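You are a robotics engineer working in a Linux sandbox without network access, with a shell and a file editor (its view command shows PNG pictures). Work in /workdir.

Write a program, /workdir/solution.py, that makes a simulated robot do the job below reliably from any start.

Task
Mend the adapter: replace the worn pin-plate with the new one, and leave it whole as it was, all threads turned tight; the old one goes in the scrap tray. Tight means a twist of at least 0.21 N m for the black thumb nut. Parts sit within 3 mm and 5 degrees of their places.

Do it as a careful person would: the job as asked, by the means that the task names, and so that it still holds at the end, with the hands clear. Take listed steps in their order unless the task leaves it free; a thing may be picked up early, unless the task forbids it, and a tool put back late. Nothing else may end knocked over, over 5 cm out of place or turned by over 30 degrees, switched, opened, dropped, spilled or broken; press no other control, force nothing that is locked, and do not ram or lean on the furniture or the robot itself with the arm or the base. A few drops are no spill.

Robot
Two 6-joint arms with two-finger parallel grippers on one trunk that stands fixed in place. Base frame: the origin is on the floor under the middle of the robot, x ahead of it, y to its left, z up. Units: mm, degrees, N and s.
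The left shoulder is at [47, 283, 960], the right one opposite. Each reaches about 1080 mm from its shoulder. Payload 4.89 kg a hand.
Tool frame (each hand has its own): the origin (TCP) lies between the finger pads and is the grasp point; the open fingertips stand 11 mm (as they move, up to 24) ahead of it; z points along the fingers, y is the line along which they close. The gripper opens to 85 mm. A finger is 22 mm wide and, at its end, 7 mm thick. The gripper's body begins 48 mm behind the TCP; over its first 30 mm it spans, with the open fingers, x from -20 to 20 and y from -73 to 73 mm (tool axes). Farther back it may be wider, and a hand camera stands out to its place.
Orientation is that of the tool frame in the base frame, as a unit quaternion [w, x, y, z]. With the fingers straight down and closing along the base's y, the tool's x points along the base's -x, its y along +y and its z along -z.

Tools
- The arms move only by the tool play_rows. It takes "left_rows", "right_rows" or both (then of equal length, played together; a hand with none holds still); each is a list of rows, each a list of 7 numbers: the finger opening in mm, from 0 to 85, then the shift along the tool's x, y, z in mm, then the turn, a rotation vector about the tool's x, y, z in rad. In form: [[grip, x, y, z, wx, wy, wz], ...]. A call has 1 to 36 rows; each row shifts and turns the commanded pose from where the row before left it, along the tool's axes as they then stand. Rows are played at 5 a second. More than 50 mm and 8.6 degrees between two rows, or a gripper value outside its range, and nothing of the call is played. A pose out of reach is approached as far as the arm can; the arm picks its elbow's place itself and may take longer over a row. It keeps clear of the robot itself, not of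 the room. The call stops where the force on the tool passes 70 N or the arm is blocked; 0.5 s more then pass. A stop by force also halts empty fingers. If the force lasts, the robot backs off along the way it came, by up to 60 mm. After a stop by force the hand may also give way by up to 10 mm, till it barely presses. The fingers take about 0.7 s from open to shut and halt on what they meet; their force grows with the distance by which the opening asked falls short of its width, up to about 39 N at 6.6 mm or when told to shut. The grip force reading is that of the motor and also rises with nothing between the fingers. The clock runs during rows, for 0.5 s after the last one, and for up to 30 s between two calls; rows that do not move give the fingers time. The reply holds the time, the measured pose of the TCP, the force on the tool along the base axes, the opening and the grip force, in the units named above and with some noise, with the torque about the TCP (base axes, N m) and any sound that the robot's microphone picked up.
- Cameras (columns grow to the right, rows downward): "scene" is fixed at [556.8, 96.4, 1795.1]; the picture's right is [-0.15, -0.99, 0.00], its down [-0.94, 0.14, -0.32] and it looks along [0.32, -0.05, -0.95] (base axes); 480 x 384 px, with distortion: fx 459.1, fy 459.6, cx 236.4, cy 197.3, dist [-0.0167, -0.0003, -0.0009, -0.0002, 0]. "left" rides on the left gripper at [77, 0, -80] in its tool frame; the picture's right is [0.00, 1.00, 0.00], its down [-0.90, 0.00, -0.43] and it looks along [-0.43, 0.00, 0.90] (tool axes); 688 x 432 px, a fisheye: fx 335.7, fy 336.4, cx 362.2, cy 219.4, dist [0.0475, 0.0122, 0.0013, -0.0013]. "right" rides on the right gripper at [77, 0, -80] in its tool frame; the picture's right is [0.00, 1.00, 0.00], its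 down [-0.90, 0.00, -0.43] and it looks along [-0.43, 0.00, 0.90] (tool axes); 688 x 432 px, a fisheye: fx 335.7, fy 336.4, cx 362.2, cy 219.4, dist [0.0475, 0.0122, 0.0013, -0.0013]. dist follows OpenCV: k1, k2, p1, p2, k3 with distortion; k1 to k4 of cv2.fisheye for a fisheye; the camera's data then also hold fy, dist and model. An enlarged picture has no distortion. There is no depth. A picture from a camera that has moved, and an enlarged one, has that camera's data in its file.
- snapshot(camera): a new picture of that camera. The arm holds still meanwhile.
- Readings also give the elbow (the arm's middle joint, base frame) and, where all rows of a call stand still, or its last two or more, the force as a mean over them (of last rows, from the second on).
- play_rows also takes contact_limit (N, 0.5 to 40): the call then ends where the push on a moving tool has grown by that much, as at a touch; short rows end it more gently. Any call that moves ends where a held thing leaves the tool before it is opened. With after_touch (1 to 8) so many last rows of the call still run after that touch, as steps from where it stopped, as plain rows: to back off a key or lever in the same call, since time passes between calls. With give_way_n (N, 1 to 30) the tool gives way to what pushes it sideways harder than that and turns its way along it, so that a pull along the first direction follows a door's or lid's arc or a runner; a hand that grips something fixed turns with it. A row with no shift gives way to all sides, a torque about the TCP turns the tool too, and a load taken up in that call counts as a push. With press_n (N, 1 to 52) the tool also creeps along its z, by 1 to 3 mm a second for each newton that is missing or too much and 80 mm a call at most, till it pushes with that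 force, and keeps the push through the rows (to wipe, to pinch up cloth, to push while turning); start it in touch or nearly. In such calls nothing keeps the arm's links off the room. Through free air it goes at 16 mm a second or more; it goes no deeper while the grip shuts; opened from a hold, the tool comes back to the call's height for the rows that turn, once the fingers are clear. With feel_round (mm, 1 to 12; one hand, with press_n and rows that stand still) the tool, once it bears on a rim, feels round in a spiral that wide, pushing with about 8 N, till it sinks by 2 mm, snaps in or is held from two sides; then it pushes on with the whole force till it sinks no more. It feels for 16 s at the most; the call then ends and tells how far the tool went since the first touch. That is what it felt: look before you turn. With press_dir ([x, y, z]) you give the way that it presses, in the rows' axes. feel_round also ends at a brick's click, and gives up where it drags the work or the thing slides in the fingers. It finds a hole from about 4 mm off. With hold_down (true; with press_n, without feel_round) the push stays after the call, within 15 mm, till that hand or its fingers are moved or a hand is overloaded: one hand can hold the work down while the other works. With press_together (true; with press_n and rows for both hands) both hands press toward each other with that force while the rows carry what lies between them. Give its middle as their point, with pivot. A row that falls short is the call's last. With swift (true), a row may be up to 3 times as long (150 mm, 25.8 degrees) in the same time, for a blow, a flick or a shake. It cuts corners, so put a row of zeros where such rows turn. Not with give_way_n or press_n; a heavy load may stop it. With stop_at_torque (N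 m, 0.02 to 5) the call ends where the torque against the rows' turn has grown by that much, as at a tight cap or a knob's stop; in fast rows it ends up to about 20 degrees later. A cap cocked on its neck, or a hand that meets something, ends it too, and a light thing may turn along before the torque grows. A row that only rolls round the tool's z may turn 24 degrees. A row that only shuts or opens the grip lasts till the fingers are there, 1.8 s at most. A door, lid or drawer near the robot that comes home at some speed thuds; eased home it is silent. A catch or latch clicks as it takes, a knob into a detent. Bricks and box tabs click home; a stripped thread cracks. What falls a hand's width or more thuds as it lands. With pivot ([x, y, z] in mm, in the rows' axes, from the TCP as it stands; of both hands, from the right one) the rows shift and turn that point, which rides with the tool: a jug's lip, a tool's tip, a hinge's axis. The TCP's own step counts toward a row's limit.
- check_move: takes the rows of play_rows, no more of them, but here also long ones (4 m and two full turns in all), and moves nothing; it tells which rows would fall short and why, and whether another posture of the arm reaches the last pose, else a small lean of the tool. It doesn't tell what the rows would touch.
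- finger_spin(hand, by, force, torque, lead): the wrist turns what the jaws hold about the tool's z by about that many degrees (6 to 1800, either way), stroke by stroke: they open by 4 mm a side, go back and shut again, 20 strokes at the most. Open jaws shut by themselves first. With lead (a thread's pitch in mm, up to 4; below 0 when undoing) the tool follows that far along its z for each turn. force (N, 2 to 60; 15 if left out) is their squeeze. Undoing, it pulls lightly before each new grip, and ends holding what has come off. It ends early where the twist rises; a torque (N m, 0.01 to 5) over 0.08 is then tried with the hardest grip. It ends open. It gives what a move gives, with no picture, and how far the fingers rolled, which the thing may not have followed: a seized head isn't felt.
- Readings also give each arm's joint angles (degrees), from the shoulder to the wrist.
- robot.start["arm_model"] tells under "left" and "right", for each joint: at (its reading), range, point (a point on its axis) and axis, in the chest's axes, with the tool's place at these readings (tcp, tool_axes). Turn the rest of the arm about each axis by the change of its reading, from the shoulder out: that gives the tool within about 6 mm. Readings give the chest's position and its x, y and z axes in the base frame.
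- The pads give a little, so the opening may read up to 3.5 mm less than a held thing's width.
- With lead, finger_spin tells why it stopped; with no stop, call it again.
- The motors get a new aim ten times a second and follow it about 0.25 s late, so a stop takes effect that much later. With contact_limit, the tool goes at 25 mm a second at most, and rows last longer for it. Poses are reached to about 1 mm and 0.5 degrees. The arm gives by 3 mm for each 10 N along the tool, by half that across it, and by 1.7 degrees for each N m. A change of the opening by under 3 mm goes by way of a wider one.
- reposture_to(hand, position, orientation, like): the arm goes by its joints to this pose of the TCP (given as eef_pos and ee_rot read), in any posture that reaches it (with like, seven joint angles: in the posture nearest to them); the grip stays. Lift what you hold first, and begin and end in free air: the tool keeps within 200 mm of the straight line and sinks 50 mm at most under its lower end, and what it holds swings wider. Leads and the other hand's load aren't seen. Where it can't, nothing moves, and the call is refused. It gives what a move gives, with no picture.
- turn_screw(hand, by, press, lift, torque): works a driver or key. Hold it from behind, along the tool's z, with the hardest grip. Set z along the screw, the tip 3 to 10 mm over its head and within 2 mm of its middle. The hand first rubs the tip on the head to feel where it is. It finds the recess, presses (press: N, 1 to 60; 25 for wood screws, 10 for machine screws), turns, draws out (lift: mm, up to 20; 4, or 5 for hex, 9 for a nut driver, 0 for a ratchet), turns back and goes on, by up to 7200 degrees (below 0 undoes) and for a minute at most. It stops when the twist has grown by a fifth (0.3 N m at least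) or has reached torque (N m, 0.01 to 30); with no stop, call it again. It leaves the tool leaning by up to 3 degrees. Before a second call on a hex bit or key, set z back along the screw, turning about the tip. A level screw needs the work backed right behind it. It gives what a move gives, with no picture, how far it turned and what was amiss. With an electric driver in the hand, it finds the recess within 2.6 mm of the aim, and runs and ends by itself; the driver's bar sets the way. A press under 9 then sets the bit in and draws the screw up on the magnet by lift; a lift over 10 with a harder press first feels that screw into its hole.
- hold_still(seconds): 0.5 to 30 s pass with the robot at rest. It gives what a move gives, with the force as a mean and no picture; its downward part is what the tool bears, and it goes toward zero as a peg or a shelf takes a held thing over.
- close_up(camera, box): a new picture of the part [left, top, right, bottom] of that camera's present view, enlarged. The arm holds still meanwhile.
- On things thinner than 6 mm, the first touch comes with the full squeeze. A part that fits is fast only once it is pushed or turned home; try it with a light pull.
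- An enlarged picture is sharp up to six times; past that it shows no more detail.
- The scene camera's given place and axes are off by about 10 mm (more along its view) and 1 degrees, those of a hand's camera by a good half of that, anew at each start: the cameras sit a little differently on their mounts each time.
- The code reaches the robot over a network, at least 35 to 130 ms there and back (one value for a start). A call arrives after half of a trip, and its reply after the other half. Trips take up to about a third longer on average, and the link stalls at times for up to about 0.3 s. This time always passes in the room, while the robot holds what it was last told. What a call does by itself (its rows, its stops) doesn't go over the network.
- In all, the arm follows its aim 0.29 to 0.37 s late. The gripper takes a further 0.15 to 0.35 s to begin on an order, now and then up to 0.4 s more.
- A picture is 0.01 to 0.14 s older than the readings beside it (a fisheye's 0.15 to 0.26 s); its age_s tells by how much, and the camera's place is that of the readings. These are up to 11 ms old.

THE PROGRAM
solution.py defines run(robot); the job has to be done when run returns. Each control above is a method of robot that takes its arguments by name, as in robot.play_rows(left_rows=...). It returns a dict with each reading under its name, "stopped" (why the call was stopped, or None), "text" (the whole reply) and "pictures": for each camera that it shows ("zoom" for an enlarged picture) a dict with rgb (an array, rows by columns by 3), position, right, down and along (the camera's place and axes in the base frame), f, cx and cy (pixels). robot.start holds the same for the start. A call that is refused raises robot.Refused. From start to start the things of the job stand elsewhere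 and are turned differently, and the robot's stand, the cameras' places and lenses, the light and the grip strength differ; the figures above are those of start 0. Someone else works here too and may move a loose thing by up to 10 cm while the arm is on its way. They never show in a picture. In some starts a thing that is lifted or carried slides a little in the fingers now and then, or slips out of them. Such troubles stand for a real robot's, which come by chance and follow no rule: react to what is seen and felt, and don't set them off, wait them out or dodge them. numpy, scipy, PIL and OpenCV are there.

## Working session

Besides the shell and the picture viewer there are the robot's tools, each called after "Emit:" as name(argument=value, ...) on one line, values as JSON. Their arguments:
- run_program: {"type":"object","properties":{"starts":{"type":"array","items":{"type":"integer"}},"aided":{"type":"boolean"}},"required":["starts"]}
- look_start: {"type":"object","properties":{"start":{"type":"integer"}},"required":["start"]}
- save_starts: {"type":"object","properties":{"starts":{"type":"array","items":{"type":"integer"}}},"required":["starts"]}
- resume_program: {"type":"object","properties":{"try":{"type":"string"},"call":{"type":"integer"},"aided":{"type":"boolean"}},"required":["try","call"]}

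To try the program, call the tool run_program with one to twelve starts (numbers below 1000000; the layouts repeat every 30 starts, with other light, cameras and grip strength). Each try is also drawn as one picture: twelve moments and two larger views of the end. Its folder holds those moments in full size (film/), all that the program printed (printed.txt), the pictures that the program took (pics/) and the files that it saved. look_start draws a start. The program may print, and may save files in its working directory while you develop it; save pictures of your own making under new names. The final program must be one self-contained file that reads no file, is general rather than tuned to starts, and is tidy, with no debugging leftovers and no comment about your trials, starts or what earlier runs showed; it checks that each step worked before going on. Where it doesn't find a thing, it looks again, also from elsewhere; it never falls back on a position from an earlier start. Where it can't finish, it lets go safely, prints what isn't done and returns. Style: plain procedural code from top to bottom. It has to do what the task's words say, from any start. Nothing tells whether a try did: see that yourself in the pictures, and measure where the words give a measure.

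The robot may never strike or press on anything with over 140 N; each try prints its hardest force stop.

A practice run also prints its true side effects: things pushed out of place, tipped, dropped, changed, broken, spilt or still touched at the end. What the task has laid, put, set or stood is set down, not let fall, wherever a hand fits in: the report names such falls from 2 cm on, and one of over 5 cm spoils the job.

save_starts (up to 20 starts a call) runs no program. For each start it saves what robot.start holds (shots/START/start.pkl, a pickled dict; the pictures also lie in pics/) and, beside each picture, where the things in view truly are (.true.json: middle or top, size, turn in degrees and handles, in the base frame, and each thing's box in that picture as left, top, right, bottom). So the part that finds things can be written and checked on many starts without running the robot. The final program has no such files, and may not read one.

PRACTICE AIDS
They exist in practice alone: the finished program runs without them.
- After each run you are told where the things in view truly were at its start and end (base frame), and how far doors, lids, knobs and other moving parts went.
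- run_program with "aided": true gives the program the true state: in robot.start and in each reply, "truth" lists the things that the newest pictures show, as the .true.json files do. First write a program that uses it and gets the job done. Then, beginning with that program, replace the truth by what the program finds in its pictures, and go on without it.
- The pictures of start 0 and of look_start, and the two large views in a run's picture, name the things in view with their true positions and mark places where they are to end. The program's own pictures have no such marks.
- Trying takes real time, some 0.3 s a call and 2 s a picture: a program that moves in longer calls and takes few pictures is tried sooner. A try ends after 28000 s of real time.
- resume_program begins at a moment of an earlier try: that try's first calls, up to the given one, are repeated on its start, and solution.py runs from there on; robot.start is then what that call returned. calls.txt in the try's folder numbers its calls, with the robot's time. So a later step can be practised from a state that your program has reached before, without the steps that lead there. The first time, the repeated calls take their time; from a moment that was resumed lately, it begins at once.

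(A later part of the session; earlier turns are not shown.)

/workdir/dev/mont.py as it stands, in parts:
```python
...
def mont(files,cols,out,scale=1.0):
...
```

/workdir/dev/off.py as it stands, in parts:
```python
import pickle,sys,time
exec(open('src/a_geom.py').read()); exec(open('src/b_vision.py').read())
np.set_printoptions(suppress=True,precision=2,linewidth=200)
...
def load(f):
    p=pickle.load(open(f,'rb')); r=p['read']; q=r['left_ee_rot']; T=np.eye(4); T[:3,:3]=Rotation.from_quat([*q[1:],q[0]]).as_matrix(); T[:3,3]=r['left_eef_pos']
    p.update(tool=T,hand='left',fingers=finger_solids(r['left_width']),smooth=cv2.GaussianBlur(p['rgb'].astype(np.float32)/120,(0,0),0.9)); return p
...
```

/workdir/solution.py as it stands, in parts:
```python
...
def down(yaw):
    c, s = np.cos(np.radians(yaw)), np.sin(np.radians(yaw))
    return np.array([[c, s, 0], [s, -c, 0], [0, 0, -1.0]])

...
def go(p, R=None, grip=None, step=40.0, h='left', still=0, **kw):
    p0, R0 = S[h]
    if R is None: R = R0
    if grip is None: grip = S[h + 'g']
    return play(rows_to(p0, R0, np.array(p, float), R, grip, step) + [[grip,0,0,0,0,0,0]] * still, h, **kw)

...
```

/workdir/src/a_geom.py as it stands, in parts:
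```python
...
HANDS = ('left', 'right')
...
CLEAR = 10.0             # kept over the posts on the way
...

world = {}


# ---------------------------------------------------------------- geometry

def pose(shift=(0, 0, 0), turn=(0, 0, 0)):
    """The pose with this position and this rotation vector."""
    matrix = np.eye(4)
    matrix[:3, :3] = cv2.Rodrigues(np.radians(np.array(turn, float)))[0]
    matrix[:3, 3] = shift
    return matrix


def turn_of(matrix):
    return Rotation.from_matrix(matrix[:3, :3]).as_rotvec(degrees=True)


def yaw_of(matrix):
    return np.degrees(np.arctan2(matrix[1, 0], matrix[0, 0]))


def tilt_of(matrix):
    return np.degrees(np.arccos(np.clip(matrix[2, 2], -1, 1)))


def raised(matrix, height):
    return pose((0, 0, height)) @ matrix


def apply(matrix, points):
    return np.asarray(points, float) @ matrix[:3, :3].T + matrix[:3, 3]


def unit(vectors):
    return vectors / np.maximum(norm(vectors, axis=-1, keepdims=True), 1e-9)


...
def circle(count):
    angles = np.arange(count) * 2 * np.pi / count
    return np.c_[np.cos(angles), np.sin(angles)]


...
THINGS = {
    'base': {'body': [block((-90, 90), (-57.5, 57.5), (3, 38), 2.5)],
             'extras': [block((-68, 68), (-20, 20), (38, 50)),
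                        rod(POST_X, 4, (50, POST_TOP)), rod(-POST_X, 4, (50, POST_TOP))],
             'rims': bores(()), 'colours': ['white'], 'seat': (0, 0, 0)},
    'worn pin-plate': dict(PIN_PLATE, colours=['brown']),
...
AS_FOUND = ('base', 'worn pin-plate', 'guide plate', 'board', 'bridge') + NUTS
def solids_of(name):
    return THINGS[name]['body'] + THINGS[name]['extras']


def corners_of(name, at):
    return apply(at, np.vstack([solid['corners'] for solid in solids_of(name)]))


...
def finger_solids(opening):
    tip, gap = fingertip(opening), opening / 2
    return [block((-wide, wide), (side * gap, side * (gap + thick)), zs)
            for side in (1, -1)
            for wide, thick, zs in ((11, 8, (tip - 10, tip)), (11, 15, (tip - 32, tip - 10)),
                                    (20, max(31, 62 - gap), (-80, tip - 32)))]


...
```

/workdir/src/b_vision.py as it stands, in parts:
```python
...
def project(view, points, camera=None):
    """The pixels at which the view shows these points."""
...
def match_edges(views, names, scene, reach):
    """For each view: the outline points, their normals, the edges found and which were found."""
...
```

View /workdir/dev/m1.png

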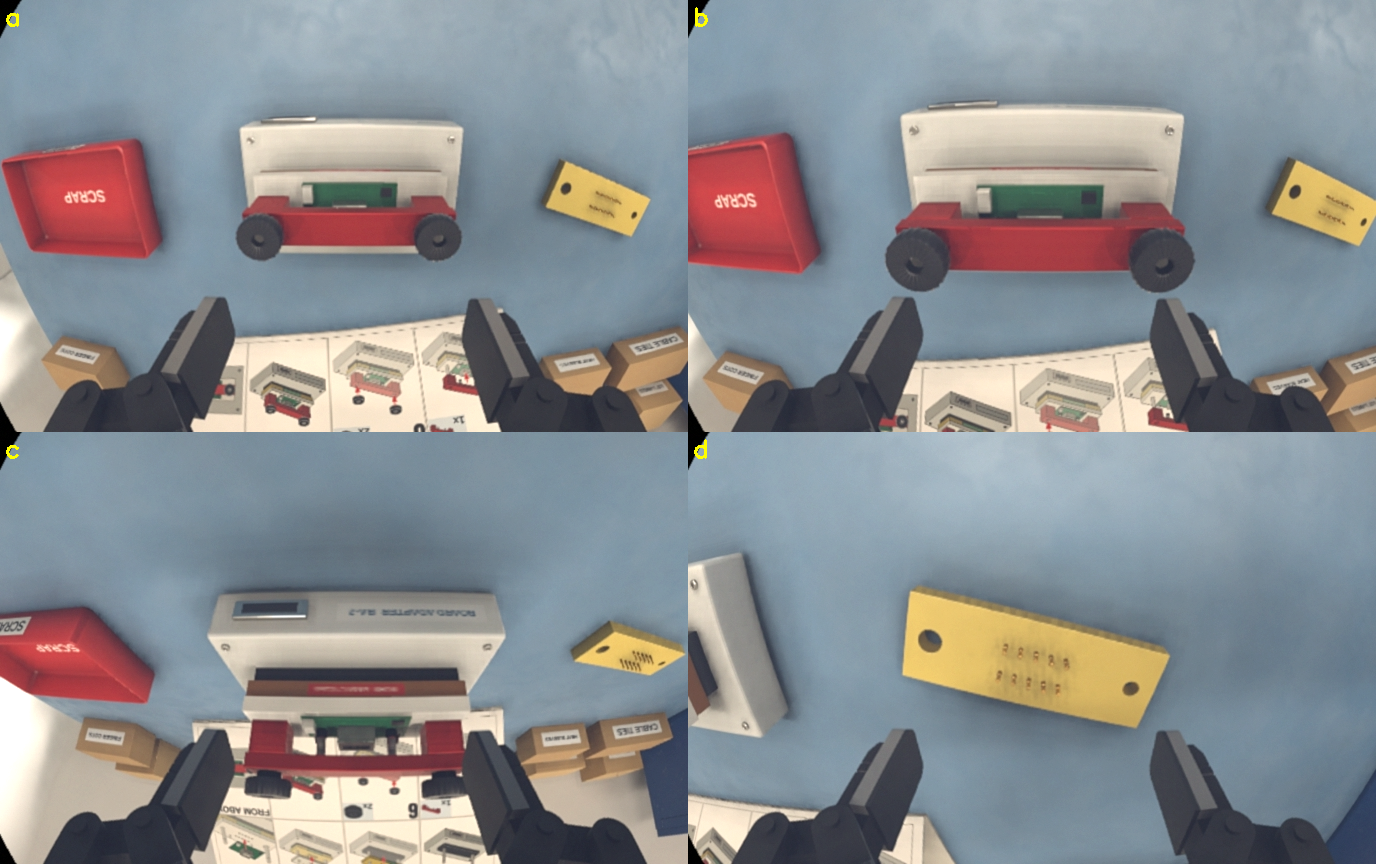

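View /workdir/start0/pics/000_scene.png

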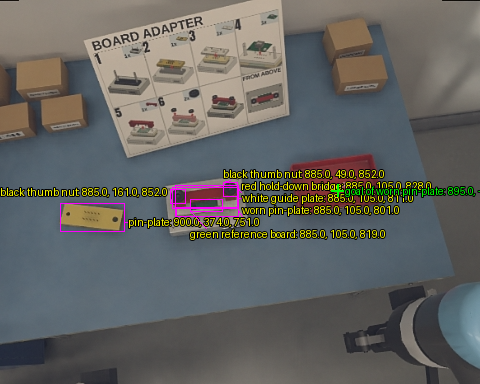

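```bash
cd /workdir; python - <<'E'
import pickle,json,glob
import numpy as np
s=pickle.load(open('shots/0/start.pkl','rb'))
print(list(s.keys())); print(json.dumps(s['arm_model'],default=str)[:2500])
for n in range(30):
    T={}
    for f in glob.glob(f'shots/{n}/**/*.true.json',recursive=True):
        d=json.load(open(f)); d=d if isinstance(d,list) else d.get('things',d)
        for t in d:
            if 'centre' in t: T[t['name']]=t
    s=pickle.load(open(f'shots/{n}/start.pkl','rb'))
    g=lambda k:(T[k]['centre'][:2],T[k]['yaw']) if k in T else None
    print(n,g('red hold-down bridge'),g('pin-plate'),g('scrap tray'),g('adapter leaflet'),s['left_eef_pos'],s['right_eef_pos'])
E
sed -n '/def run/,$p' runs/004_start0/solution.py
```

```text
['stopped', 'text', 'time', 'left_eef_pos', 'left_ee_rot', 'left_ft_force', 'left_moment', 'left_width', 'left_gripper_force', 'left_joint angles', 'left_elbow', 'right_eef_pos', 'right_ee_rot', 'right_ft_force', 'right_moment', 'right_width', 'right_gripper_force', 'right_joint angles', 'right_elbow', 'chest position', 'chest axes', 'pictures', 'arm_model']
{"left": {"at": [5.2, -4.44, 0.0, 98.37, 93.93, 90.0, 5.19], "range": [[-170.0, 170.0], [-95.0, 112.0], [0.0, 0.0], [2.0, 164.0], [-66.0, 273.0], [-170.0, 170.0], [-175.0, 175.0]], "point": [[60.0, 420.0, 0.0], [47.5, 282.6, 0.0], [47.5, 282.6, 0.0], [26.6, 416.0, 423.7], [416.1, 380.6, 396.9], [404.6, 254.1, 396.9], [504.2, 245.0, 296.9]], "axis": [[0.0, 0.0, -1.0], [0.0906, 0.9959, 0.0], [0.0, 0.0, 0.0], [0.0906, 0.9959, 0.0], [-0.0906, -0.9959, 0.0], [0.9959, -0.0906, 0.0], [0.0, 0.0001, 1.0]], "slides": [false, false, false, false, false, false, false], "tcp": [504.2, 245.0, 154.8], "tool_axes": [[-1.0, 0.0001, 0.0], [0.0001, 1.0, -0.0001], [0.0, -0.0001, -1.0]]}, "right":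 {"at": [16.77, 7.5, 0.0, 87.87, 95.44, 89.94, 16.8], "range": [[-170.0, 170.0], [-95.0, 112.0], [0.0, 0.0], [2.0, 164.0], [-66.0, 273.0], [-170.0, 170.0], [-175.0, 175.0]], "point": [[60.0, -420.0, 0.0], [20.2, -287.9, 0.0], [20.2, -287.9, 0.0], [111.1, -397.3, 421.4], [484.8, -284.7, 384.7], [448.2, -163.1, 384.7], [544.0, -134.1, 284.8]], "axis": [[0.0, 0.0, 1.0], [-0.2885, 0.9575, 0.0], [0.0, 0.0, 0.0], [-0.2885, 0.9575, 0.0], [0.2885, -0.9575, 0.0], [-0.9575, -0.2885, -0.0012], [0.0009, 0.0014, -1.0]], "slides": [false, false, false, false, false, false, false], "tcp": [544.1, -133.9, 142.8], "tool_axes": [[-1.0, 0.0005, -0.0009], [0.0005, 1.0, 0.0014], [0.0009, 0.0014, -1.0]]}}
0 ([885.0, 105.0], -90.0) ([900.0, 374.0], 75.0) None None [504.4, 245.1, 1115.0] [544.2, -133.9, 1102.7]
1 ([885.0, 105.0], -90.0) ([934.0, 302.0], 131.0) None None [621.0, 269.1, 1055.0] [527.2, -190.5, 1104.1]
2 ([835.0, 55.0], -90.0) ([821.0, 242.0], 88.0) None None [572.6, 352.4, 1090.3] [527.0, -190.6, 1127.2]
3 ([835.0, 155.0], -90.0) ([805.0, 507.0], -65.0) None None [518.0, 306.0, 1069.8] [465.5, -91.3, 1145.0]
4 ([835.0, 105.0], -90.0) ([718.0, 218.0], -173.0) None None [516.3, 218.3, 1142.9] [543.7, -136.1, 1089.7]
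5 ([835.0, 105.0], -90.0) ([800.0, 265.0], 131.0) ([845.0, -205.0], -90.0) None [682.3, 432.8, 1040.1] [672.9, -253.8, 1039.0]
6 ([835.0, 55.0], -90.0) ([825.0, 383.0], 18.0) ([845.0, -255.0], -90.0) None [560.1, 301.4, 1130.3] [607.2, -214.1, 1115.8]
7 ([835.0, 105.0], -90.0) ([883.0, 294.0], -102.0) ([845.0, -205.0], -90.0) None [658.6, 438.1, 1058.3] [549.8, -108.6, 1035.6]
8 ([835.0, 105.0], -90.0) ([795.0, 421.0], 105.0) ([845.0, -205.0], -90.0) None [653.2, 356.1, 1043.8] [688.0, -242.3, 1036.5]
9 ([885.0, 155.0], -90.0) ([852.0, 474.0], -168.0) None None [511.9, 393.5, 1129.1] [599.6, -156.9, 1101.5]
10 ([835.0, 205.0], -90.0) ([733.0, 504.0], 99.0) ([845.0, -105.0], -90.0) None [570.0, 357.1, 1096.0] [551.5, -98.7, 1086.9]
11 ([835.0, 105.0], -90.0) ([775.0, 268.0], -97.0) ([845.0, -205.0], -90.0) None [614.7, 347.9, 1054.9] [549.3, -111.8, 1068.8]
12 ([835.0, 105.0], -90.0) ([773.0, 341.0], -176.0) None None [599.7, 417.6, 1063.1] [591.6, -182.6, 1130.4]
13 ([835.0, 155.0], -90.0) ([882.0, 492.0], -125.0) None None [639.9, 470.0, 1074.8] [469.8, -64.4, 1120.5]
14 ([835.0, 205.0], -90.0) ([862.0, 519.0], 94.0) None None [585.7, 491.4, 1115.5] [558.2, -47.6, 1095.0]
15 ([835.0, 105.0], -90.0) ([866.0, 326.0], -106.0) ([845.0, -205.0], -90.0) None [517.6, 328.0, 1081.8] [586.3, -188.2, 1060.5]
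16 ([885.0, 105.0], -90.0) ([780.0, 167.0], 88.0) None None [613.9, 393.4, 1068.1] [575.7, -202.3, 1099.0]
17 ([835.0, 155.0], -90.0) ([803.0, 296.0], -167.0) None None [611.1, 433.9, 1115.7] [548.8, -112.8, 1086.9]
18 ([885.0, 105.0], -90.0) ([971.0, 299.0], 131.0) None None [538.2, 287.6, 1048.8] [567.4, -224.1, 1056.3]
19 ([885.0, 155.0], -90.0) ([847.0, 318.0], -8.0) None None [641.5, 481.2, 1134.5] [540.2, -149.7, 1080.2]
20 ([885.0, 105.0], -90.0) ([961.0, 332.0], 23.0) None None [504.8, 243.8, 1119.0] [545.5, -127.6, 1074.3]
21 ([885.0, 105.0], -90.0) ([815.0, 344.0], -50.0) None None [540.9, 367.9, 1059.3] [542.1, -141.6, 1086.0]
22 ([885.0, 105.0], -90.0) ([871.0, 456.0], 69.0) None None [641.5, 320.5, 1112.9] [561.6, -201.0, 1081.6]
23 ([885.0, 105.0], -90.0) ([926.0, 373.0], 119.0) ([895.0, -205.0], -90.0) None [600.4, 359.6, 1134.6] [599.4, -226.7, 1075.9]
24 ([885.0, 105.0], -90.0) ([802.0, 416.0], -160.0) None None [567.9, 318.1, 1082.8] [541.3, -145.2, 1041.6]
25 ([835.0, 55.0], -90.0) ([901.0, 251.0], 126.0) ([845.0, -255.0], -90.0) None [660.9, 308.9, 1074.2] [625.5, -197.1, 1061.1]
26 ([885.0, 105.0], -90.0) ([853.0, 435.0], -12.0) None None [649.4, 311.6, 1110.4] [540.2, -148.9, 1113.7]
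27 ([835.0, 205.0], -90.0) ([884.0, 381.0], -177.0) ([845.0, -105.0], -90.0) None [504.4, 444.7, 1088.5] [546.0, -126.5, 1079.7]
28 ([885.0, 105.0], -90.0) ([894.0, 365.0], 45.0) ([895.0, -205.0], -90.0) None [546.3, 329.2, 1065.0] [620.5, -167.4, 1080.9]
29 ([835.0, 105.0], -90.0) ([750.0, 322.0], 163.0) None None [664.7, 331.1, 1095.8] [545.6, -126.9, 1095.6]
def run(robot):
    note(robot.start)
    k = 0
    for p, yaw in (([870,105,940],180),([860,105,940],135),([860,85,940],90),([860,125,940],270),([860,105,940],225),([860,105,900],180)):
        go(robot, 'left', p, down(yaw), 85); brief('go %s %s' % (p, yaw))
        settle(robot, 'left', np.array(p), down(yaw), 85, verbose=k<3)
        note(robot.hold_still(seconds=0.5)); brief('view')
        r = robot.snapshot(camera='left'); keep('v%d' % k, r, 'left')
        r = robot.close_up(camera='left', box=[212,40,512,340]); keep('v%d_z' % k, r, 'zoom')
        k += 1
    go(robot, 'left', [885,161,900], down(180), 50)
    settle(robot, 'left', np.array([885,161,900]), down(180), 50)
    r = robot.close_up(camera='left', box=[262,200,462,400]); keep('n0_z', r, 'zoom')
    go(robot, 'left', [885,161,871], down(180), 50, step=10)
    settle(robot, 'left', np.array([885,161,871]), down(180), 50, verbose=True)
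    r = robot.close_up(camera='left', box=[262,230,462,430]); keep('n1_z', r, 'zoom')
    for i in range(8):
        r = note(robot.finger_spin(hand='left', by=-720, force=15, torque=0.8, lead=-1.25)); brief('spin')
        truth(robot, ['nut'])
        if r['left_width'] < 32: break
    r = robot.close_up(camera='left', box=[262,230,462,430]); keep('n2_z', r, 'zoom')
```

```bash
cd /workdir; python - <<'E'
s=open('src/a_geom.py').read()
s=s.replace('''def corners_of(name, at):
    return apply(at, np.vstack([solid['corners'] for solid in solids_of(name)]))
''','''def points_of(name, at):
    """Points along all edges of a thing that has this pose."""
    return apply(at, np.vstack([solid['edges'][:, 0] for solid in solids_of(name)]))
''')
s=s.replace('''world = {}

''','''world = {}


class Trouble(Exception):
    """A step has not worked."""

''')
open('src/a_geom.py','w').write(s)
E
cat > src/c_motion.py <<'E'
# ---------------------------------------------------------------- moving

def call(control, **arguments):
    """Use one of the robot's controls and keep the readings that it gives."""
    reply = getattr(world['robot'], control)(**arguments)
    world['read'].update(reply)
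    return reply


def tool_of(hand):
    turn = Rotation.from_quat(np.roll(world['read'][hand + '_ee_rot'], -1))
    return pose(world['read'][hand + '_eef_pos'], turn.as_rotvec(degrees=True))


def downward(position, yaw, lean=(0, 0, 0)):
    """The tool's pose with the fingers down and its x turned to yaw, then leant over."""
    return pose(position, lean) @ pose(turn=(0, 0, yaw)) @ pose(turn=(180, 0, 0))


def coordinates(hand, tool):
    """The position, yaw and lean of a tool pose. The yaw jumps only where the wrist can't go."""
    lean = unit(np.cross([0, 0, -1], tool[:3, 2])) * (180 - tilt_of(tool))
    arm = world['read']['arm_model'][hand]
    aside = np.subtract(arm['tcp'], arm['point'][0]) @ arm['axis'][1]
    x, y, _ = apply(tool, (0, 0, -242)) - arm['point'][0]
    outward = np.degrees(np.arctan2(y, x) - np.arcsin(aside / np.hypot(x, y)))
    return np.r_[tool[:3, 3], outward + (yaw_of(pose(turn=-lean) @ tool) - outward) % 360, lean]


def line(hand, start, end, step=40):
    """The poses on the straight way from start (left out) to end, a row apart."""
    first, last = coordinates(hand, start), coordinates(hand, end)
    way = last - first
    count = int(max(norm(way[:3]) / step, (abs(way[3]) + norm(way[4:])) / 8)) + 1
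    return [downward(c[:3], c[3], c[4:]) for c in np.linspace(first, last, count + 1)[1:]]


def obstacles(without=()):
    """Points on all known things that are not held."""
    skipped = [*without, *world['held'].values()]
    return np.vstack([np.empty((0, 3))] + [points_of(name, at) for name, at in world['at'].items()
                                           if name not in skipped])


def route(hand, end):
    """The poses on a way to end that rises, passes over what stands near it, and comes down."""
    start, points = tool_of(hand), obstacles()
    load = np.vstack([solid['corners'] for solid in finger_solids(world['read'][hand + '_width'])])
    if hand in world['held']:
        name = world['held'][hand]
        load = np.r_[load, points_of(name, inv(start) @ world['at'][name])]
    way = [start] + line(hand, start, end, 30)
    floors = [points[norm(points[:, :2] - tool[:2, 3], axis=1) < 115, 2]
              .max(initial=world['bench'] + 30) + CLEAR for tool in way]
    heights = np.array([floor - (load @ tool[2, :3]).min() for floor, tool in zip(floors, way)])
    heights = np.minimum(np.maximum.accumulate(heights), np.maximum.accumulate(heights[::-1])[::-1])
    way = [raised(tool, max(0, height - tool[2, 3])) for height, tool in zip(heights, way)]
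    across = [tool for a, b in zip(way, way[1:]) for tool in line(hand, a, b)]
    return (line(hand, start, way[0], 25) + [way[0]] + across + [way[-1]]
            + line(hand, way[-1], end, 25))


def rows_for(hand, poses):
    steps = [inv(a) @ b for a, b in zip([tool_of(hand)] + poses, poses)]
    return [np.r_[world['grip'][hand], step[:3, 3], np.radians(turn_of(step))].round(6).tolist()
            for step in steps]


def reaches(hand, end):
    """Whether the arm can go to this pose."""
    poses = line(hand, tool_of(hand), end)[::-5][::-1]
    return 'fall short' not in call('check_move', **{hand + '_rows': rows_for(hand, poses)})['text']


def follow(hand, poses, **limits):
    """Move through these poses and come to rest. Returns whether one of the limits stopped it."""
    start, rows = tool_of(hand), rows_for(hand, poses + [poses[-1]] * 2)
    for first in range(0, len(rows), 36):
        stopped = call('play_rows', **{hand + '_rows': rows[first:first + 36]}, **limits)['stopped']
        if stopped:
            break
    if hand in world['held']:
        name = world['held'][hand]
        world['at'][name] = tool_of(hand) @ inv(start) @ world['at'][name]
    if stopped and not limits:
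        raise Trouble(f'the {hand} arm stopped: {stopped}')
    return bool(stopped)


def move(hand, end, step=40, **limits):
    return follow(hand, line(hand, tool_of(hand), end, step), **limits)


def travel(hand, end):
    follow(hand, route(hand, end))


def set_grip(hand, opening):
    world['grip'][hand] = opening
    follow(hand, [tool_of(hand)])


E
cat > dev/collect.py <<'E'
import pickle,time
def keep(name,hand,box=None):
    r=call('close_up',camera=hand,box=box) if box else call('snapshot',camera=hand)
    p=dict(r['pictures']['zoom' if box else hand]); p.update(tool=tool_of(hand),hand=hand,width=world['read'][hand+'_width'])
    for t in r.get('truth',[]):
        if 'centre' in t: TR[t['name']]=t
    D[name]=p
TR={};D={}
def run(robot):
    t0=time.time()
    world.update(robot=robot,read=dict(robot.start),held={},at={},grip=dict(left=85,right=85),bench=740.)
    for h in HANDS: D['start'+h]=dict(robot.start['pictures'][h],tool=tool_of(h),hand=h,width=85)
    travel('right',downward((550,-380,1100),180))
    travel('left',downward((780,280,1030),180)); keep('s1','left')
    travel('left',downward((760,60,1030),180)); keep('s2','left')
    c=TR['red hold-down bridge']['centre']
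    for k,(yaw,lean) in enumerate(((180,0),(90,0),(180,30),(270,0))):
        T=downward((c[0]+2,c[1]-3,800),yaw)@pose(turn=(0,-lean,0))@pose((0,0,-130))
        print(reaches('left',T),end=' ')
        travel('left',T); keep('c%d'%k,'left'); keep('c%dz'%k,'left',[202,30,522,350] if k else [202,80,522,300])
    n=TR['pin-plate']; yaw=n['yaw']%180+(180 if n['yaw']%180<90 else 0)
    T=downward((*n['centre'][:2],812),yaw); print(reaches('left',T),reaches('left',raised(T,300)))
    B=pose((c[0],c[1],740),(0,0,90)); world['at']={k:B@pose(THINGS[k]['seat']) for k in AS_FOUND}
    if norm(np.subtract(n['centre'],c)[:2])<180: T=raised(T,70)
    travel('left',T); keep('n','left'); keep('nz','left',[192,50,532,390])
    travel('left',downward((600,380,1050),180))
    t=TR['scrap tray']['centre']
    for k,(yaw,lean) in enumerate(((180,0),(90,0),(180,30),(270,0))):
        T=downward((t[0]+2,t[1]-3,760),yaw)@pose(turn=(0,-lean,0))@pose((0,0,-130))
        travel('right',T); keep('r%d'%k,'right'); keep('r%dz'%k,'right',[182,10,542,370])
    pickle.dump((D,TR),open('data.pkl','wb'))
    print(world['read']['time'],time.time()-t0,D['c0z']['rgb'].shape)
E
cat src/a_geom.py src/b_vision.py src/c_motion.py dev/collect.py > solution.py
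```

```text
(no output)
```

Emit:
run_program(starts=[16,18], aided=true)

```text
start 16: the program ran to its end; ended at 56 s after 39 calls; force stops 0; side effects: none; picture: runs/008_start16/film.png
truly, at the start (base frame, mm): pin-plate middle [780.0, 167.0, 751.0], turned 88.0 degrees; white guide plate middle [885.0, 105.0, 811.0], turned -90.0 degrees; green reference board middle [885.0, 105.0, 819.0], turned -90.0 degrees; red hold-down bridge middle [885.0, 105.0, 828.0], turned -90.0 degrees; black thumb nut middle [885.0, 161.0, 852.0], turned -90.0 degrees; black thumb nut middle [885.0, 49.0, 852.0], turned -90.0 degrees; worn pin-plate middle [885.0, 105.0, 801.0], turned -90.0 degrees; scrap tray top [895.0, -205.0, 744.0], turned -90.0 degrees; white weighing cup middle [410.0, 710.0, 930.0], turned 0.0 degrees
truly, at the end (base frame, mm): pin-plate middle [780.0, 167.0, 751.0], turned 88.0 degrees; white guide plate middle [885.0, 105.0, 811.0], turned -90.0 degrees; green reference board middle [885.0, 105.0, 819.0], turned -90.0 degrees; red hold-down bridge middle [885.0, 105.0, 828.0], turned -90.0 degrees; black thumb nut middle [885.0, 161.0, 852.0], turned -90.0 degrees; black thumb nut middle [885.0, 49.0, 852.0], turned -90.0 degrees; worn pin-plate middle [885.0, 105.0, 801.0], turned -90.0 degrees; scrap tray top [895.0, -205.0, 744.0], turned -90.0 degrees; scrap tray middle [895.0, -205.0, 757.0], turned -90.0 degrees; carton of finger cots middle [1175.0, -325.0, 770.0], turned -92.0 degrees; adapter base middle [883.0, 105.0, 798.0], turned -90.0 degrees; white weighing cup middle [410.0, 710.0, 930.0], turned 0.0 degrees; carton of desiccant middle [1275.0, -315.0, 775.0], turned -85.0 degrees; adapter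 leaflet middle [1157.0, 116.0, 873.0], turned -106.0 degrees
True True True True True True
56.2 81.47092008590698 (688, 688, 3)

start 18: the program ran to its end; ended at 59 s after 39 calls; force stops 0; side effects: none; picture: runs/008_start18/film.png
truly, at the start (base frame, mm): pin-plate middle [971.0, 299.0, 751.0], turned 131.0 degrees; white guide plate middle [885.0, 105.0, 811.0], turned -90.0 degrees; green reference board middle [885.0, 105.0, 819.0], turned -90.0 degrees; red hold-down bridge middle [885.0, 105.0, 828.0], turned -90.0 degrees; black thumb nut middle [885.0, 161.0, 852.0], turned -90.0 degrees; black thumb nut middle [885.0, 49.0, 852.0], turned -90.0 degrees; worn pin-plate middle [885.0, 105.0, 801.0], turned -90.0 degrees; scrap tray top [895.0, -205.0, 744.0], turned -90.0 degrees
truly, at the end (base frame, mm): pin-plate middle [971.0, 299.0, 751.0], turned 131.0 degrees; white guide plate middle [885.0, 105.0, 811.0], turned -90.0 degrees; green reference board middle [885.0, 105.0, 819.0], turned -90.0 degrees; red hold-down bridge middle [885.0, 105.0, 828.0], turned -90.0 degrees; black thumb nut middle [885.0, 161.0, 852.0], turned -90.0 degrees; black thumb nut middle [885.0, 49.0, 852.0], turned -90.0 degrees; worn pin-plate middle [885.0, 105.0, 801.0], turned -90.0 degrees; scrap tray top [895.0, -205.0, 744.0], turned -90.0 degrees; scrap tray middle [895.0, -205.0, 757.0], turned -90.0 degrees; carton of finger cots middle [1175.0, -325.0, 770.0], turned -92.0 degrees; adapter base middle [883.0, 105.0, 798.0], turned -90.0 degrees; white weighing cup middle [410.0, 710.0, 930.0], turned 0.0 degrees; carton of desiccant middle [1275.0, -315.0, 775.0], turned -85.0 degrees; adapter leaflet middle [1182.0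, 88.0, 873.0], turned -89.0 degrees
True True True True True False
58.9 86.22707605361938 (688, 688, 3)
```

Emit:
run_program(starts=[2,3,4,9], aided=true)

```text
start 2: the program ran to its end; ended at 56 s after 39 calls; force stops 0; side effects: none; picture: runs/009_start2/film.png
truly, at the start (base frame, mm): pin-plate middle [821.0, 242.0, 751.0], turned 88.0 degrees; white guide plate middle [835.0, 55.0, 811.0], turned -90.0 degrees; green reference board middle [835.0, 55.0, 819.0], turned -90.0 degrees; red hold-down bridge middle [835.0, 55.0, 828.0], turned -90.0 degrees; black thumb nut middle [835.0, 111.0, 852.0], turned -90.0 degrees; black thumb nut middle [835.0, -1.0, 852.0], turned -90.0 degrees; worn pin-plate middle [835.0, 55.0, 801.0], turned -90.0 degrees; scrap tray top [845.0, -255.0, 744.0], turned -90.0 degrees; white weighing cup middle [360.0, 660.0, 930.0], turned 0.0 degrees
truly, at the end (base frame, mm): pin-plate middle [821.0, 242.0, 751.0], turned 88.0 degrees; white guide plate middle [835.0, 55.0, 811.0], turned -90.0 degrees; green reference board middle [835.0, 55.0, 819.0], turned -90.0 degrees; red hold-down bridge middle [835.0, 55.0, 828.0], turned -90.0 degrees; black thumb nut middle [835.0, 111.0, 852.0], turned -90.0 degrees; black thumb nut middle [835.0, -1.0, 852.0], turned -90.0 degrees; worn pin-plate middle [835.0, 55.0, 801.0], turned -90.0 degrees; scrap tray top [845.0, -255.0, 744.0], turned -90.0 degrees; scrap tray middle [845.0, -255.0, 757.0], turned -90.0 degrees; carton of finger cots middle [1125.0, -375.0, 770.0], turned -92.0 degrees; adapter base middle [833.0, 55.0, 798.0], turned -90.0 degrees; adapter leaflet middle [1059.0, 18.0, 873.0], turned -81.0 degrees; carton of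 desiccant middle [1225.0, -365.0, 775.0], turned -85.0 degrees
True True True True True True
55.6 92.39799070358276 (688, 688, 3)

start 3: the program ran to its end; ended at 62 s after 39 calls; force stops 0; side effects: none; picture: runs/009_start3/film.png
truly, at the start (base frame, mm): pin-plate middle [805.0, 507.0, 751.0], turned -65.0 degrees; white guide plate middle [835.0, 155.0, 811.0], turned -90.0 degrees; green reference board middle [835.0, 155.0, 819.0], turned -90.0 degrees; red hold-down bridge middle [835.0, 155.0, 828.0], turned -90.0 degrees; black thumb nut middle [835.0, 211.0, 852.0], turned -90.0 degrees; black thumb nut middle [835.0, 99.0, 852.0], turned -90.0 degrees; worn pin-plate middle [835.0, 155.0, 801.0], turned -90.0 degrees; scrap tray top [845.0, -155.0, 744.0], turned -90.0 degrees
truly, at the end (base frame, mm): pin-plate middle [805.0, 507.0, 751.0], turned -65.0 degrees; white guide plate middle [835.0, 155.0, 811.0], turned -90.0 degrees; green reference board middle [835.0, 155.0, 819.0], turned -90.0 degrees; red hold-down bridge middle [835.0, 155.0, 828.0], turned -90.0 degrees; black thumb nut middle [835.0, 211.0, 852.0], turned -90.0 degrees; black thumb nut middle [835.0, 99.0, 852.0], turned -90.0 degrees; worn pin-plate middle [835.0, 155.0, 801.0], turned -90.0 degrees; scrap tray top [845.0, -155.0, 744.0], turned -90.0 degrees; scrap tray middle [845.0, -155.0, 757.0], turned -90.0 degrees; adapter leaflet middle [1038.0, 88.0, 873.0], turned -88.0 degrees; carton of finger cots middle [1125.0, -275.0, 770.0], turned -92.0 degrees; adapter base middle [833.0, 155.0, 798.0], turned -90.0 degrees; carton of desiccant middle [1225.0, -265.0, 775.0], turned -85.0 degrees
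True True True True True True
61.9 88.4934287071228 (688, 688, 3)

start 4: the program ran to its end; ended at 60 s after 39 calls; force stops 0; side effects: none; picture: runs/009_start4/film.png
truly, at the start (base frame, mm): pin-plate middle [718.0, 218.0, 751.0], turned -173.0 degrees; white guide plate middle [835.0, 105.0, 811.0], turned -90.0 degrees; green reference board middle [835.0, 105.0, 819.0], turned -90.0 degrees; red hold-down bridge middle [835.0, 105.0, 828.0], turned -90.0 degrees; black thumb nut middle [835.0, 161.0, 852.0], turned -90.0 degrees; black thumb nut middle [835.0, 49.0, 852.0], turned -90.0 degrees; worn pin-plate middle [835.0, 105.0, 801.0], turned -90.0 degrees; scrap tray top [845.0, -205.0, 744.0], turned -90.0 degrees
truly, at the end (base frame, mm): pin-plate middle [718.0, 218.0, 751.0], turned -173.0 degrees; white guide plate middle [835.0, 105.0, 811.0], turned -90.0 degrees; green reference board middle [835.0, 105.0, 819.0], turned -90.0 degrees; red hold-down bridge middle [835.0, 105.0, 828.0], turned -90.0 degrees; black thumb nut middle [835.0, 161.0, 852.0], turned -90.0 degrees; black thumb nut middle [835.0, 49.0, 852.0], turned -90.0 degrees; worn pin-plate middle [835.0, 105.0, 801.0], turned -90.0 degrees; scrap tray top [845.0, -205.0, 744.0], turned -90.0 degrees; scrap tray middle [845.0, -205.0, 757.0], turned -90.0 degrees; carton of finger cots middle [1125.0, -325.0, 770.0], turned -92.0 degrees; adapter leaflet middle [1098.0, 2.0, 873.0], turned -72.0 degrees; adapter base middle [833.0, 105.0, 798.0], turned -90.0 degrees; carton of desiccant middle [1225.0, -315.0, 775.0], turned -85.0 degrees; white weighing cup middle [360.0, 710.0, 930.0], turned 0.0 degrees
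True True True True True True
59.9 87.88911771774292 (688, 688, 3)

start 9: the program ran to its end; ended at 61 s after 39 calls; force stops 0; side effects: none; picture: runs/009_start9/film.png
truly, at the start (base frame, mm): pin-plate middle [852.0, 474.0, 751.0], turned -168.0 degrees; white guide plate middle [885.0, 155.0, 811.0], turned -90.0 degrees; green reference board middle [885.0, 155.0, 819.0], turned -90.0 degrees; red hold-down bridge middle [885.0, 155.0, 828.0], turned -90.0 degrees; black thumb nut middle [885.0, 211.0, 852.0], turned -90.0 degrees; black thumb nut middle [885.0, 99.0, 852.0], turned -90.0 degrees; worn pin-plate middle [885.0, 155.0, 801.0], turned -90.0 degrees; scrap tray top [895.0, -155.0, 744.0], turned -90.0 degrees; white weighing cup middle [410.0, 760.0, 930.0], turned 0.0 degrees
truly, at the end (base frame, mm): pin-plate middle [852.0, 474.0, 751.0], turned -168.0 degrees; white guide plate middle [885.0, 155.0, 811.0], turned -90.0 degrees; green reference board middle [885.0, 155.0, 819.0], turned -90.0 degrees; red hold-down bridge middle [885.0, 155.0, 828.0], turned -90.0 degrees; black thumb nut middle [885.0, 211.0, 852.0], turned -90.0 degrees; black thumb nut middle [885.0, 99.0, 852.0], turned -90.0 degrees; worn pin-plate middle [885.0, 155.0, 801.0], turned -90.0 degrees; scrap tray top [895.0, -155.0, 744.0], turned -90.0 degrees; scrap tray middle [895.0, -155.0, 757.0], turned -90.0 degrees; carton of finger cots middle [1175.0, -275.0, 770.0], turned -92.0 degrees; adapter base middle [883.0, 155.0, 798.0], turned -90.0 degrees; adapter leaflet middle [1098.0, 155.0, 873.0], turned -86.0 degrees; carton of desiccant middle [1275.0, -265.0, 775.0], turned -85.0 degrees
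True True True True True True
60.5 91.03954005241394 (688, 688, 3)
```

Emit:
run_program(starts=[10,14,17,25], aided=true)

```text
start 10: the program ran to its end; ended at 61 s after 39 calls; force stops 0; side effects: none; picture: runs/010_start10/film.png
truly, at the start (base frame, mm): pin-plate middle [733.0, 504.0, 751.0], turned 99.0 degrees; white guide plate middle [835.0, 205.0, 811.0], turned -90.0 degrees; green reference board middle [835.0, 205.0, 819.0], turned -90.0 degrees; red hold-down bridge middle [835.0, 205.0, 828.0], turned -90.0 degrees; black thumb nut middle [835.0, 261.0, 852.0], turned -90.0 degrees; black thumb nut middle [835.0, 149.0, 852.0], turned -90.0 degrees; worn pin-plate middle [835.0, 205.0, 801.0], turned -90.0 degrees; scrap tray top [845.0, -105.0, 744.0], turned -90.0 degrees; scrap tray middle [845.0, -105.0, 757.0], turned -90.0 degrees
truly, at the end (base frame, mm): pin-plate middle [733.0, 504.0, 751.0], turned 99.0 degrees; white guide plate middle [835.0, 205.0, 811.0], turned -90.0 degrees; green reference board middle [835.0, 205.0, 819.0], turned -90.0 degrees; red hold-down bridge middle [835.0, 205.0, 828.0], turned -90.0 degrees; black thumb nut middle [835.0, 261.0, 852.0], turned -90.0 degrees; black thumb nut middle [835.0, 149.0, 852.0], turned -90.0 degrees; worn pin-plate middle [835.0, 205.0, 801.0], turned -90.0 degrees; scrap tray top [845.0, -105.0, 744.0], turned -90.0 degrees; scrap tray middle [845.0, -105.0, 757.0], turned -90.0 degrees; carton of finger cots middle [1125.0, -225.0, 770.0], turned -92.0 degrees; adapter base middle [833.0, 205.0, 798.0], turned -90.0 degrees; adapter leaflet middle [1132.0, 158.0, 873.0], turned -86.0 degrees; carton of desiccant middle [1225.0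, -215.0, 775.0], turned -85.0 degrees
True True True True True True
60.4 77.98082256317139 (688, 688, 3)

start 14: the program ran to its end; ended at 63 s after 39 calls; force stops 0; side effects: none; picture: runs/010_start14/film.png
truly, at the start (base frame, mm): pin-plate middle [862.0, 519.0, 751.0], turned 94.0 degrees; white guide plate middle [835.0, 205.0, 811.0], turned -90.0 degrees; green reference board middle [835.0, 205.0, 819.0], turned -90.0 degrees; red hold-down bridge middle [835.0, 205.0, 828.0], turned -90.0 degrees; black thumb nut middle [835.0, 261.0, 852.0], turned -90.0 degrees; black thumb nut middle [835.0, 149.0, 852.0], turned -90.0 degrees; worn pin-plate middle [835.0, 205.0, 801.0], turned -90.0 degrees; scrap tray top [845.0, -105.0, 744.0], turned -90.0 degrees; white weighing cup middle [360.0, 810.0, 930.0], turned 0.0 degrees
truly, at the end (base frame, mm): pin-plate middle [862.0, 519.0, 751.0], turned 94.0 degrees; white guide plate middle [835.0, 205.0, 811.0], turned -90.0 degrees; green reference board middle [835.0, 205.0, 819.0], turned -90.0 degrees; red hold-down bridge middle [835.0, 205.0, 828.0], turned -90.0 degrees; black thumb nut middle [835.0, 261.0, 852.0], turned -90.0 degrees; black thumb nut middle [835.0, 149.0, 852.0], turned -90.0 degrees; worn pin-plate middle [835.0, 205.0, 801.0], turned -90.0 degrees; scrap tray top [845.0, -105.0, 744.0], turned -90.0 degrees; scrap tray middle [845.0, -105.0, 757.0], turned -90.0 degrees; carton of finger cots middle [1125.0, -225.0, 770.0], turned -92.0 degrees; adapter base middle [833.0, 205.0, 798.0], turned -90.0 degrees; carton of desiccant middle [1225.0, -215.0, 775.0], turned -85.0 degrees; adapter leaflet middle [1134.0, 201.0, 873.0], turned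 -97.0 degrees
True True True True True True
62.8 81.61517667770386 (688, 688, 3)

start 17: the program ran to its end; ended at 57 s after 39 calls; force stops 0; side effects: none; picture: runs/010_start17/film.png
truly, at the start (base frame, mm): pin-plate middle [803.0, 296.0, 751.0], turned -167.0 degrees; white guide plate middle [835.0, 155.0, 811.0], turned -90.0 degrees; green reference board middle [835.0, 155.0, 819.0], turned -90.0 degrees; red hold-down bridge middle [835.0, 155.0, 828.0], turned -90.0 degrees; black thumb nut middle [835.0, 211.0, 852.0], turned -90.0 degrees; black thumb nut middle [835.0, 99.0, 852.0], turned -90.0 degrees; worn pin-plate middle [835.0, 155.0, 801.0], turned -90.0 degrees; scrap tray top [845.0, -155.0, 744.0], turned -90.0 degrees
truly, at the end (base frame, mm): pin-plate middle [803.0, 296.0, 751.0], turned -167.0 degrees; white guide plate middle [835.0, 155.0, 811.0], turned -90.0 degrees; green reference board middle [835.0, 155.0, 819.0], turned -90.0 degrees; red hold-down bridge middle [835.0, 155.0, 828.0], turned -90.0 degrees; black thumb nut middle [835.0, 211.0, 852.0], turned -90.0 degrees; black thumb nut middle [835.0, 99.0, 852.0], turned -90.0 degrees; worn pin-plate middle [835.0, 155.0, 801.0], turned -90.0 degrees; scrap tray top [845.0, -155.0, 744.0], turned -90.0 degrees; scrap tray middle [845.0, -155.0, 757.0], turned -90.0 degrees; carton of finger cots middle [1125.0, -275.0, 770.0], turned -92.0 degrees; adapter base middle [833.0, 155.0, 798.0], turned -90.0 degrees; adapter leaflet middle [1045.0, 149.0, 873.0], turned -91.0 degrees; carton of desiccant middle [1225.0, -265.0, 775.0], turned -85.0 degrees
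True True True True True True
57.3 86.59936022758484 (688, 688, 3)

start 25: the program ran to its end; ended at 62 s after 39 calls; force stops 0; side effects: none; picture: runs/010_start25/film.png
truly, at the start (base frame, mm): pin-plate middle [901.0, 251.0, 751.0], turned 126.0 degrees; white guide plate middle [835.0, 55.0, 811.0], turned -90.0 degrees; green reference board middle [835.0, 55.0, 819.0], turned -90.0 degrees; red hold-down bridge middle [835.0, 55.0, 828.0], turned -90.0 degrees; black thumb nut middle [835.0, 111.0, 852.0], turned -90.0 degrees; black thumb nut middle [835.0, -1.0, 852.0], turned -90.0 degrees; worn pin-plate middle [835.0, 55.0, 801.0], turned -90.0 degrees; scrap tray top [845.0, -255.0, 744.0], turned -90.0 degrees; scrap tray middle [845.0, -255.0, 757.0], turned -90.0 degrees; adapter base middle [833.0, 55.0, 798.0], turned -90.0 degrees
truly, at the end (base frame, mm): pin-plate middle [901.0, 251.0, 751.0], turned 126.0 degrees; white guide plate middle [835.0, 55.0, 811.0], turned -90.0 degrees; green reference board middle [835.0, 55.0, 819.0], turned -90.0 degrees; red hold-down bridge middle [835.0, 55.0, 828.0], turned -90.0 degrees; black thumb nut middle [835.0, 111.0, 852.0], turned -90.0 degrees; black thumb nut middle [835.0, -1.0, 852.0], turned -90.0 degrees; worn pin-plate middle [835.0, 55.0, 801.0], turned -90.0 degrees; scrap tray top [845.0, -255.0, 744.0], turned -90.0 degrees; scrap tray middle [845.0, -255.0, 757.0], turned -90.0 degrees; carton of finger cots middle [1125.0, -375.0, 770.0], turned -92.0 degrees; adapter base middle [833.0, 55.0, 798.0], turned -90.0 degrees; adapter leaflet middle [1099.0, 0.0, 873.0], turned -97.0 degrees; white weighing cup middle [360.0, 660.0, 930.0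], turned 0.0 degrees; carton of desiccant middle [1225.0, -365.0, 775.0], turned -85.0 degrees
True True True True True False
61.5 81.93520927429199 (688, 688, 3)
```

```bash
ls /workdir/runs
```

```text
003_start0
004_start0
005_start0
006_start0
007_start0
008_start16
008_start18
009_start2
009_start3
009_start4
009_start9
010_start10
010_start14
010_start17
010_start25
```

```bash
cd /workdir; cat > dev/off.py <<'E'
import pickle,sys,time,glob
for f in sorted(glob.glob('src/*.py')): exec(compile(open(f).read(),f,'exec'))
sys.path.insert(0,'dev'); from mont import mont
np.set_printoptions(suppress=True,precision=2,linewidth=200)
M0=np.eye(4); M0[:3,:3]=Rotation.from_euler('ZXY',[90,-25.46,0],degrees=True).as_matrix(); M0[:3,3]=[77,0,-80]
world.update(mount={'left':M0.copy(),'right':M0.copy()},at={},held={},bench=740.)
RUNS=sorted(glob.glob('runs/0*/data.pkl'))
def prep(p):
    p.update(fingers=finger_solids(p['width']),smooth=cv2.GaussianBlur(p['rgb'].astype(np.float32)/120,(0,0),0.9)); return p
def data(f):
    D,TR=pickle.load(open(f,'rb')); return {k:prep(v) for k,v in D.items()},TR
def load(f):
    p=pickle.load(open(f,'rb')); r=p['read']; q=r['left_ee_rot']; T=np.eye(4); T[:3,:3]=Rotation.from_quat([*q[1:],q[0]]).as_matrix(); T[:3,3]=r['left_eef_pos']
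    p.update(tool=T,hand='left',width=r['left_width']); return prep(p)
def bgr(v): return v['rgb'][...,::-1].copy()
def draw(view,guess):
    im=cv2.convertScaleAbs(bgr(view),alpha=1.2)
    for v,P,n,e,f in match_edges([view],list(guess),{**world['at'],**guess},2):
        for (x,y),ok in zip(project(v,P),f): cv2.circle(im,(int(x*16),int(y*16)),24,(0,255,0) if ok else (255,0,255),-1,cv2.LINE_AA,4)
    return im
def show(T): return np.r_[T[:3,3],turn_of(T@pose(turn=(0,0,-yaw_of(T))))[:2],yaw_of(T)]
E
python - <<'E'
exec(open('dev/off.py').read())
mont([bgr(data(f)[0]['s1']) for f in RUNS]+[bgr(data(f)[0]['s2']) for f in RUNS[:2]],3,'dev/m1.png',0.8)
E
```

```text
(no output)
```

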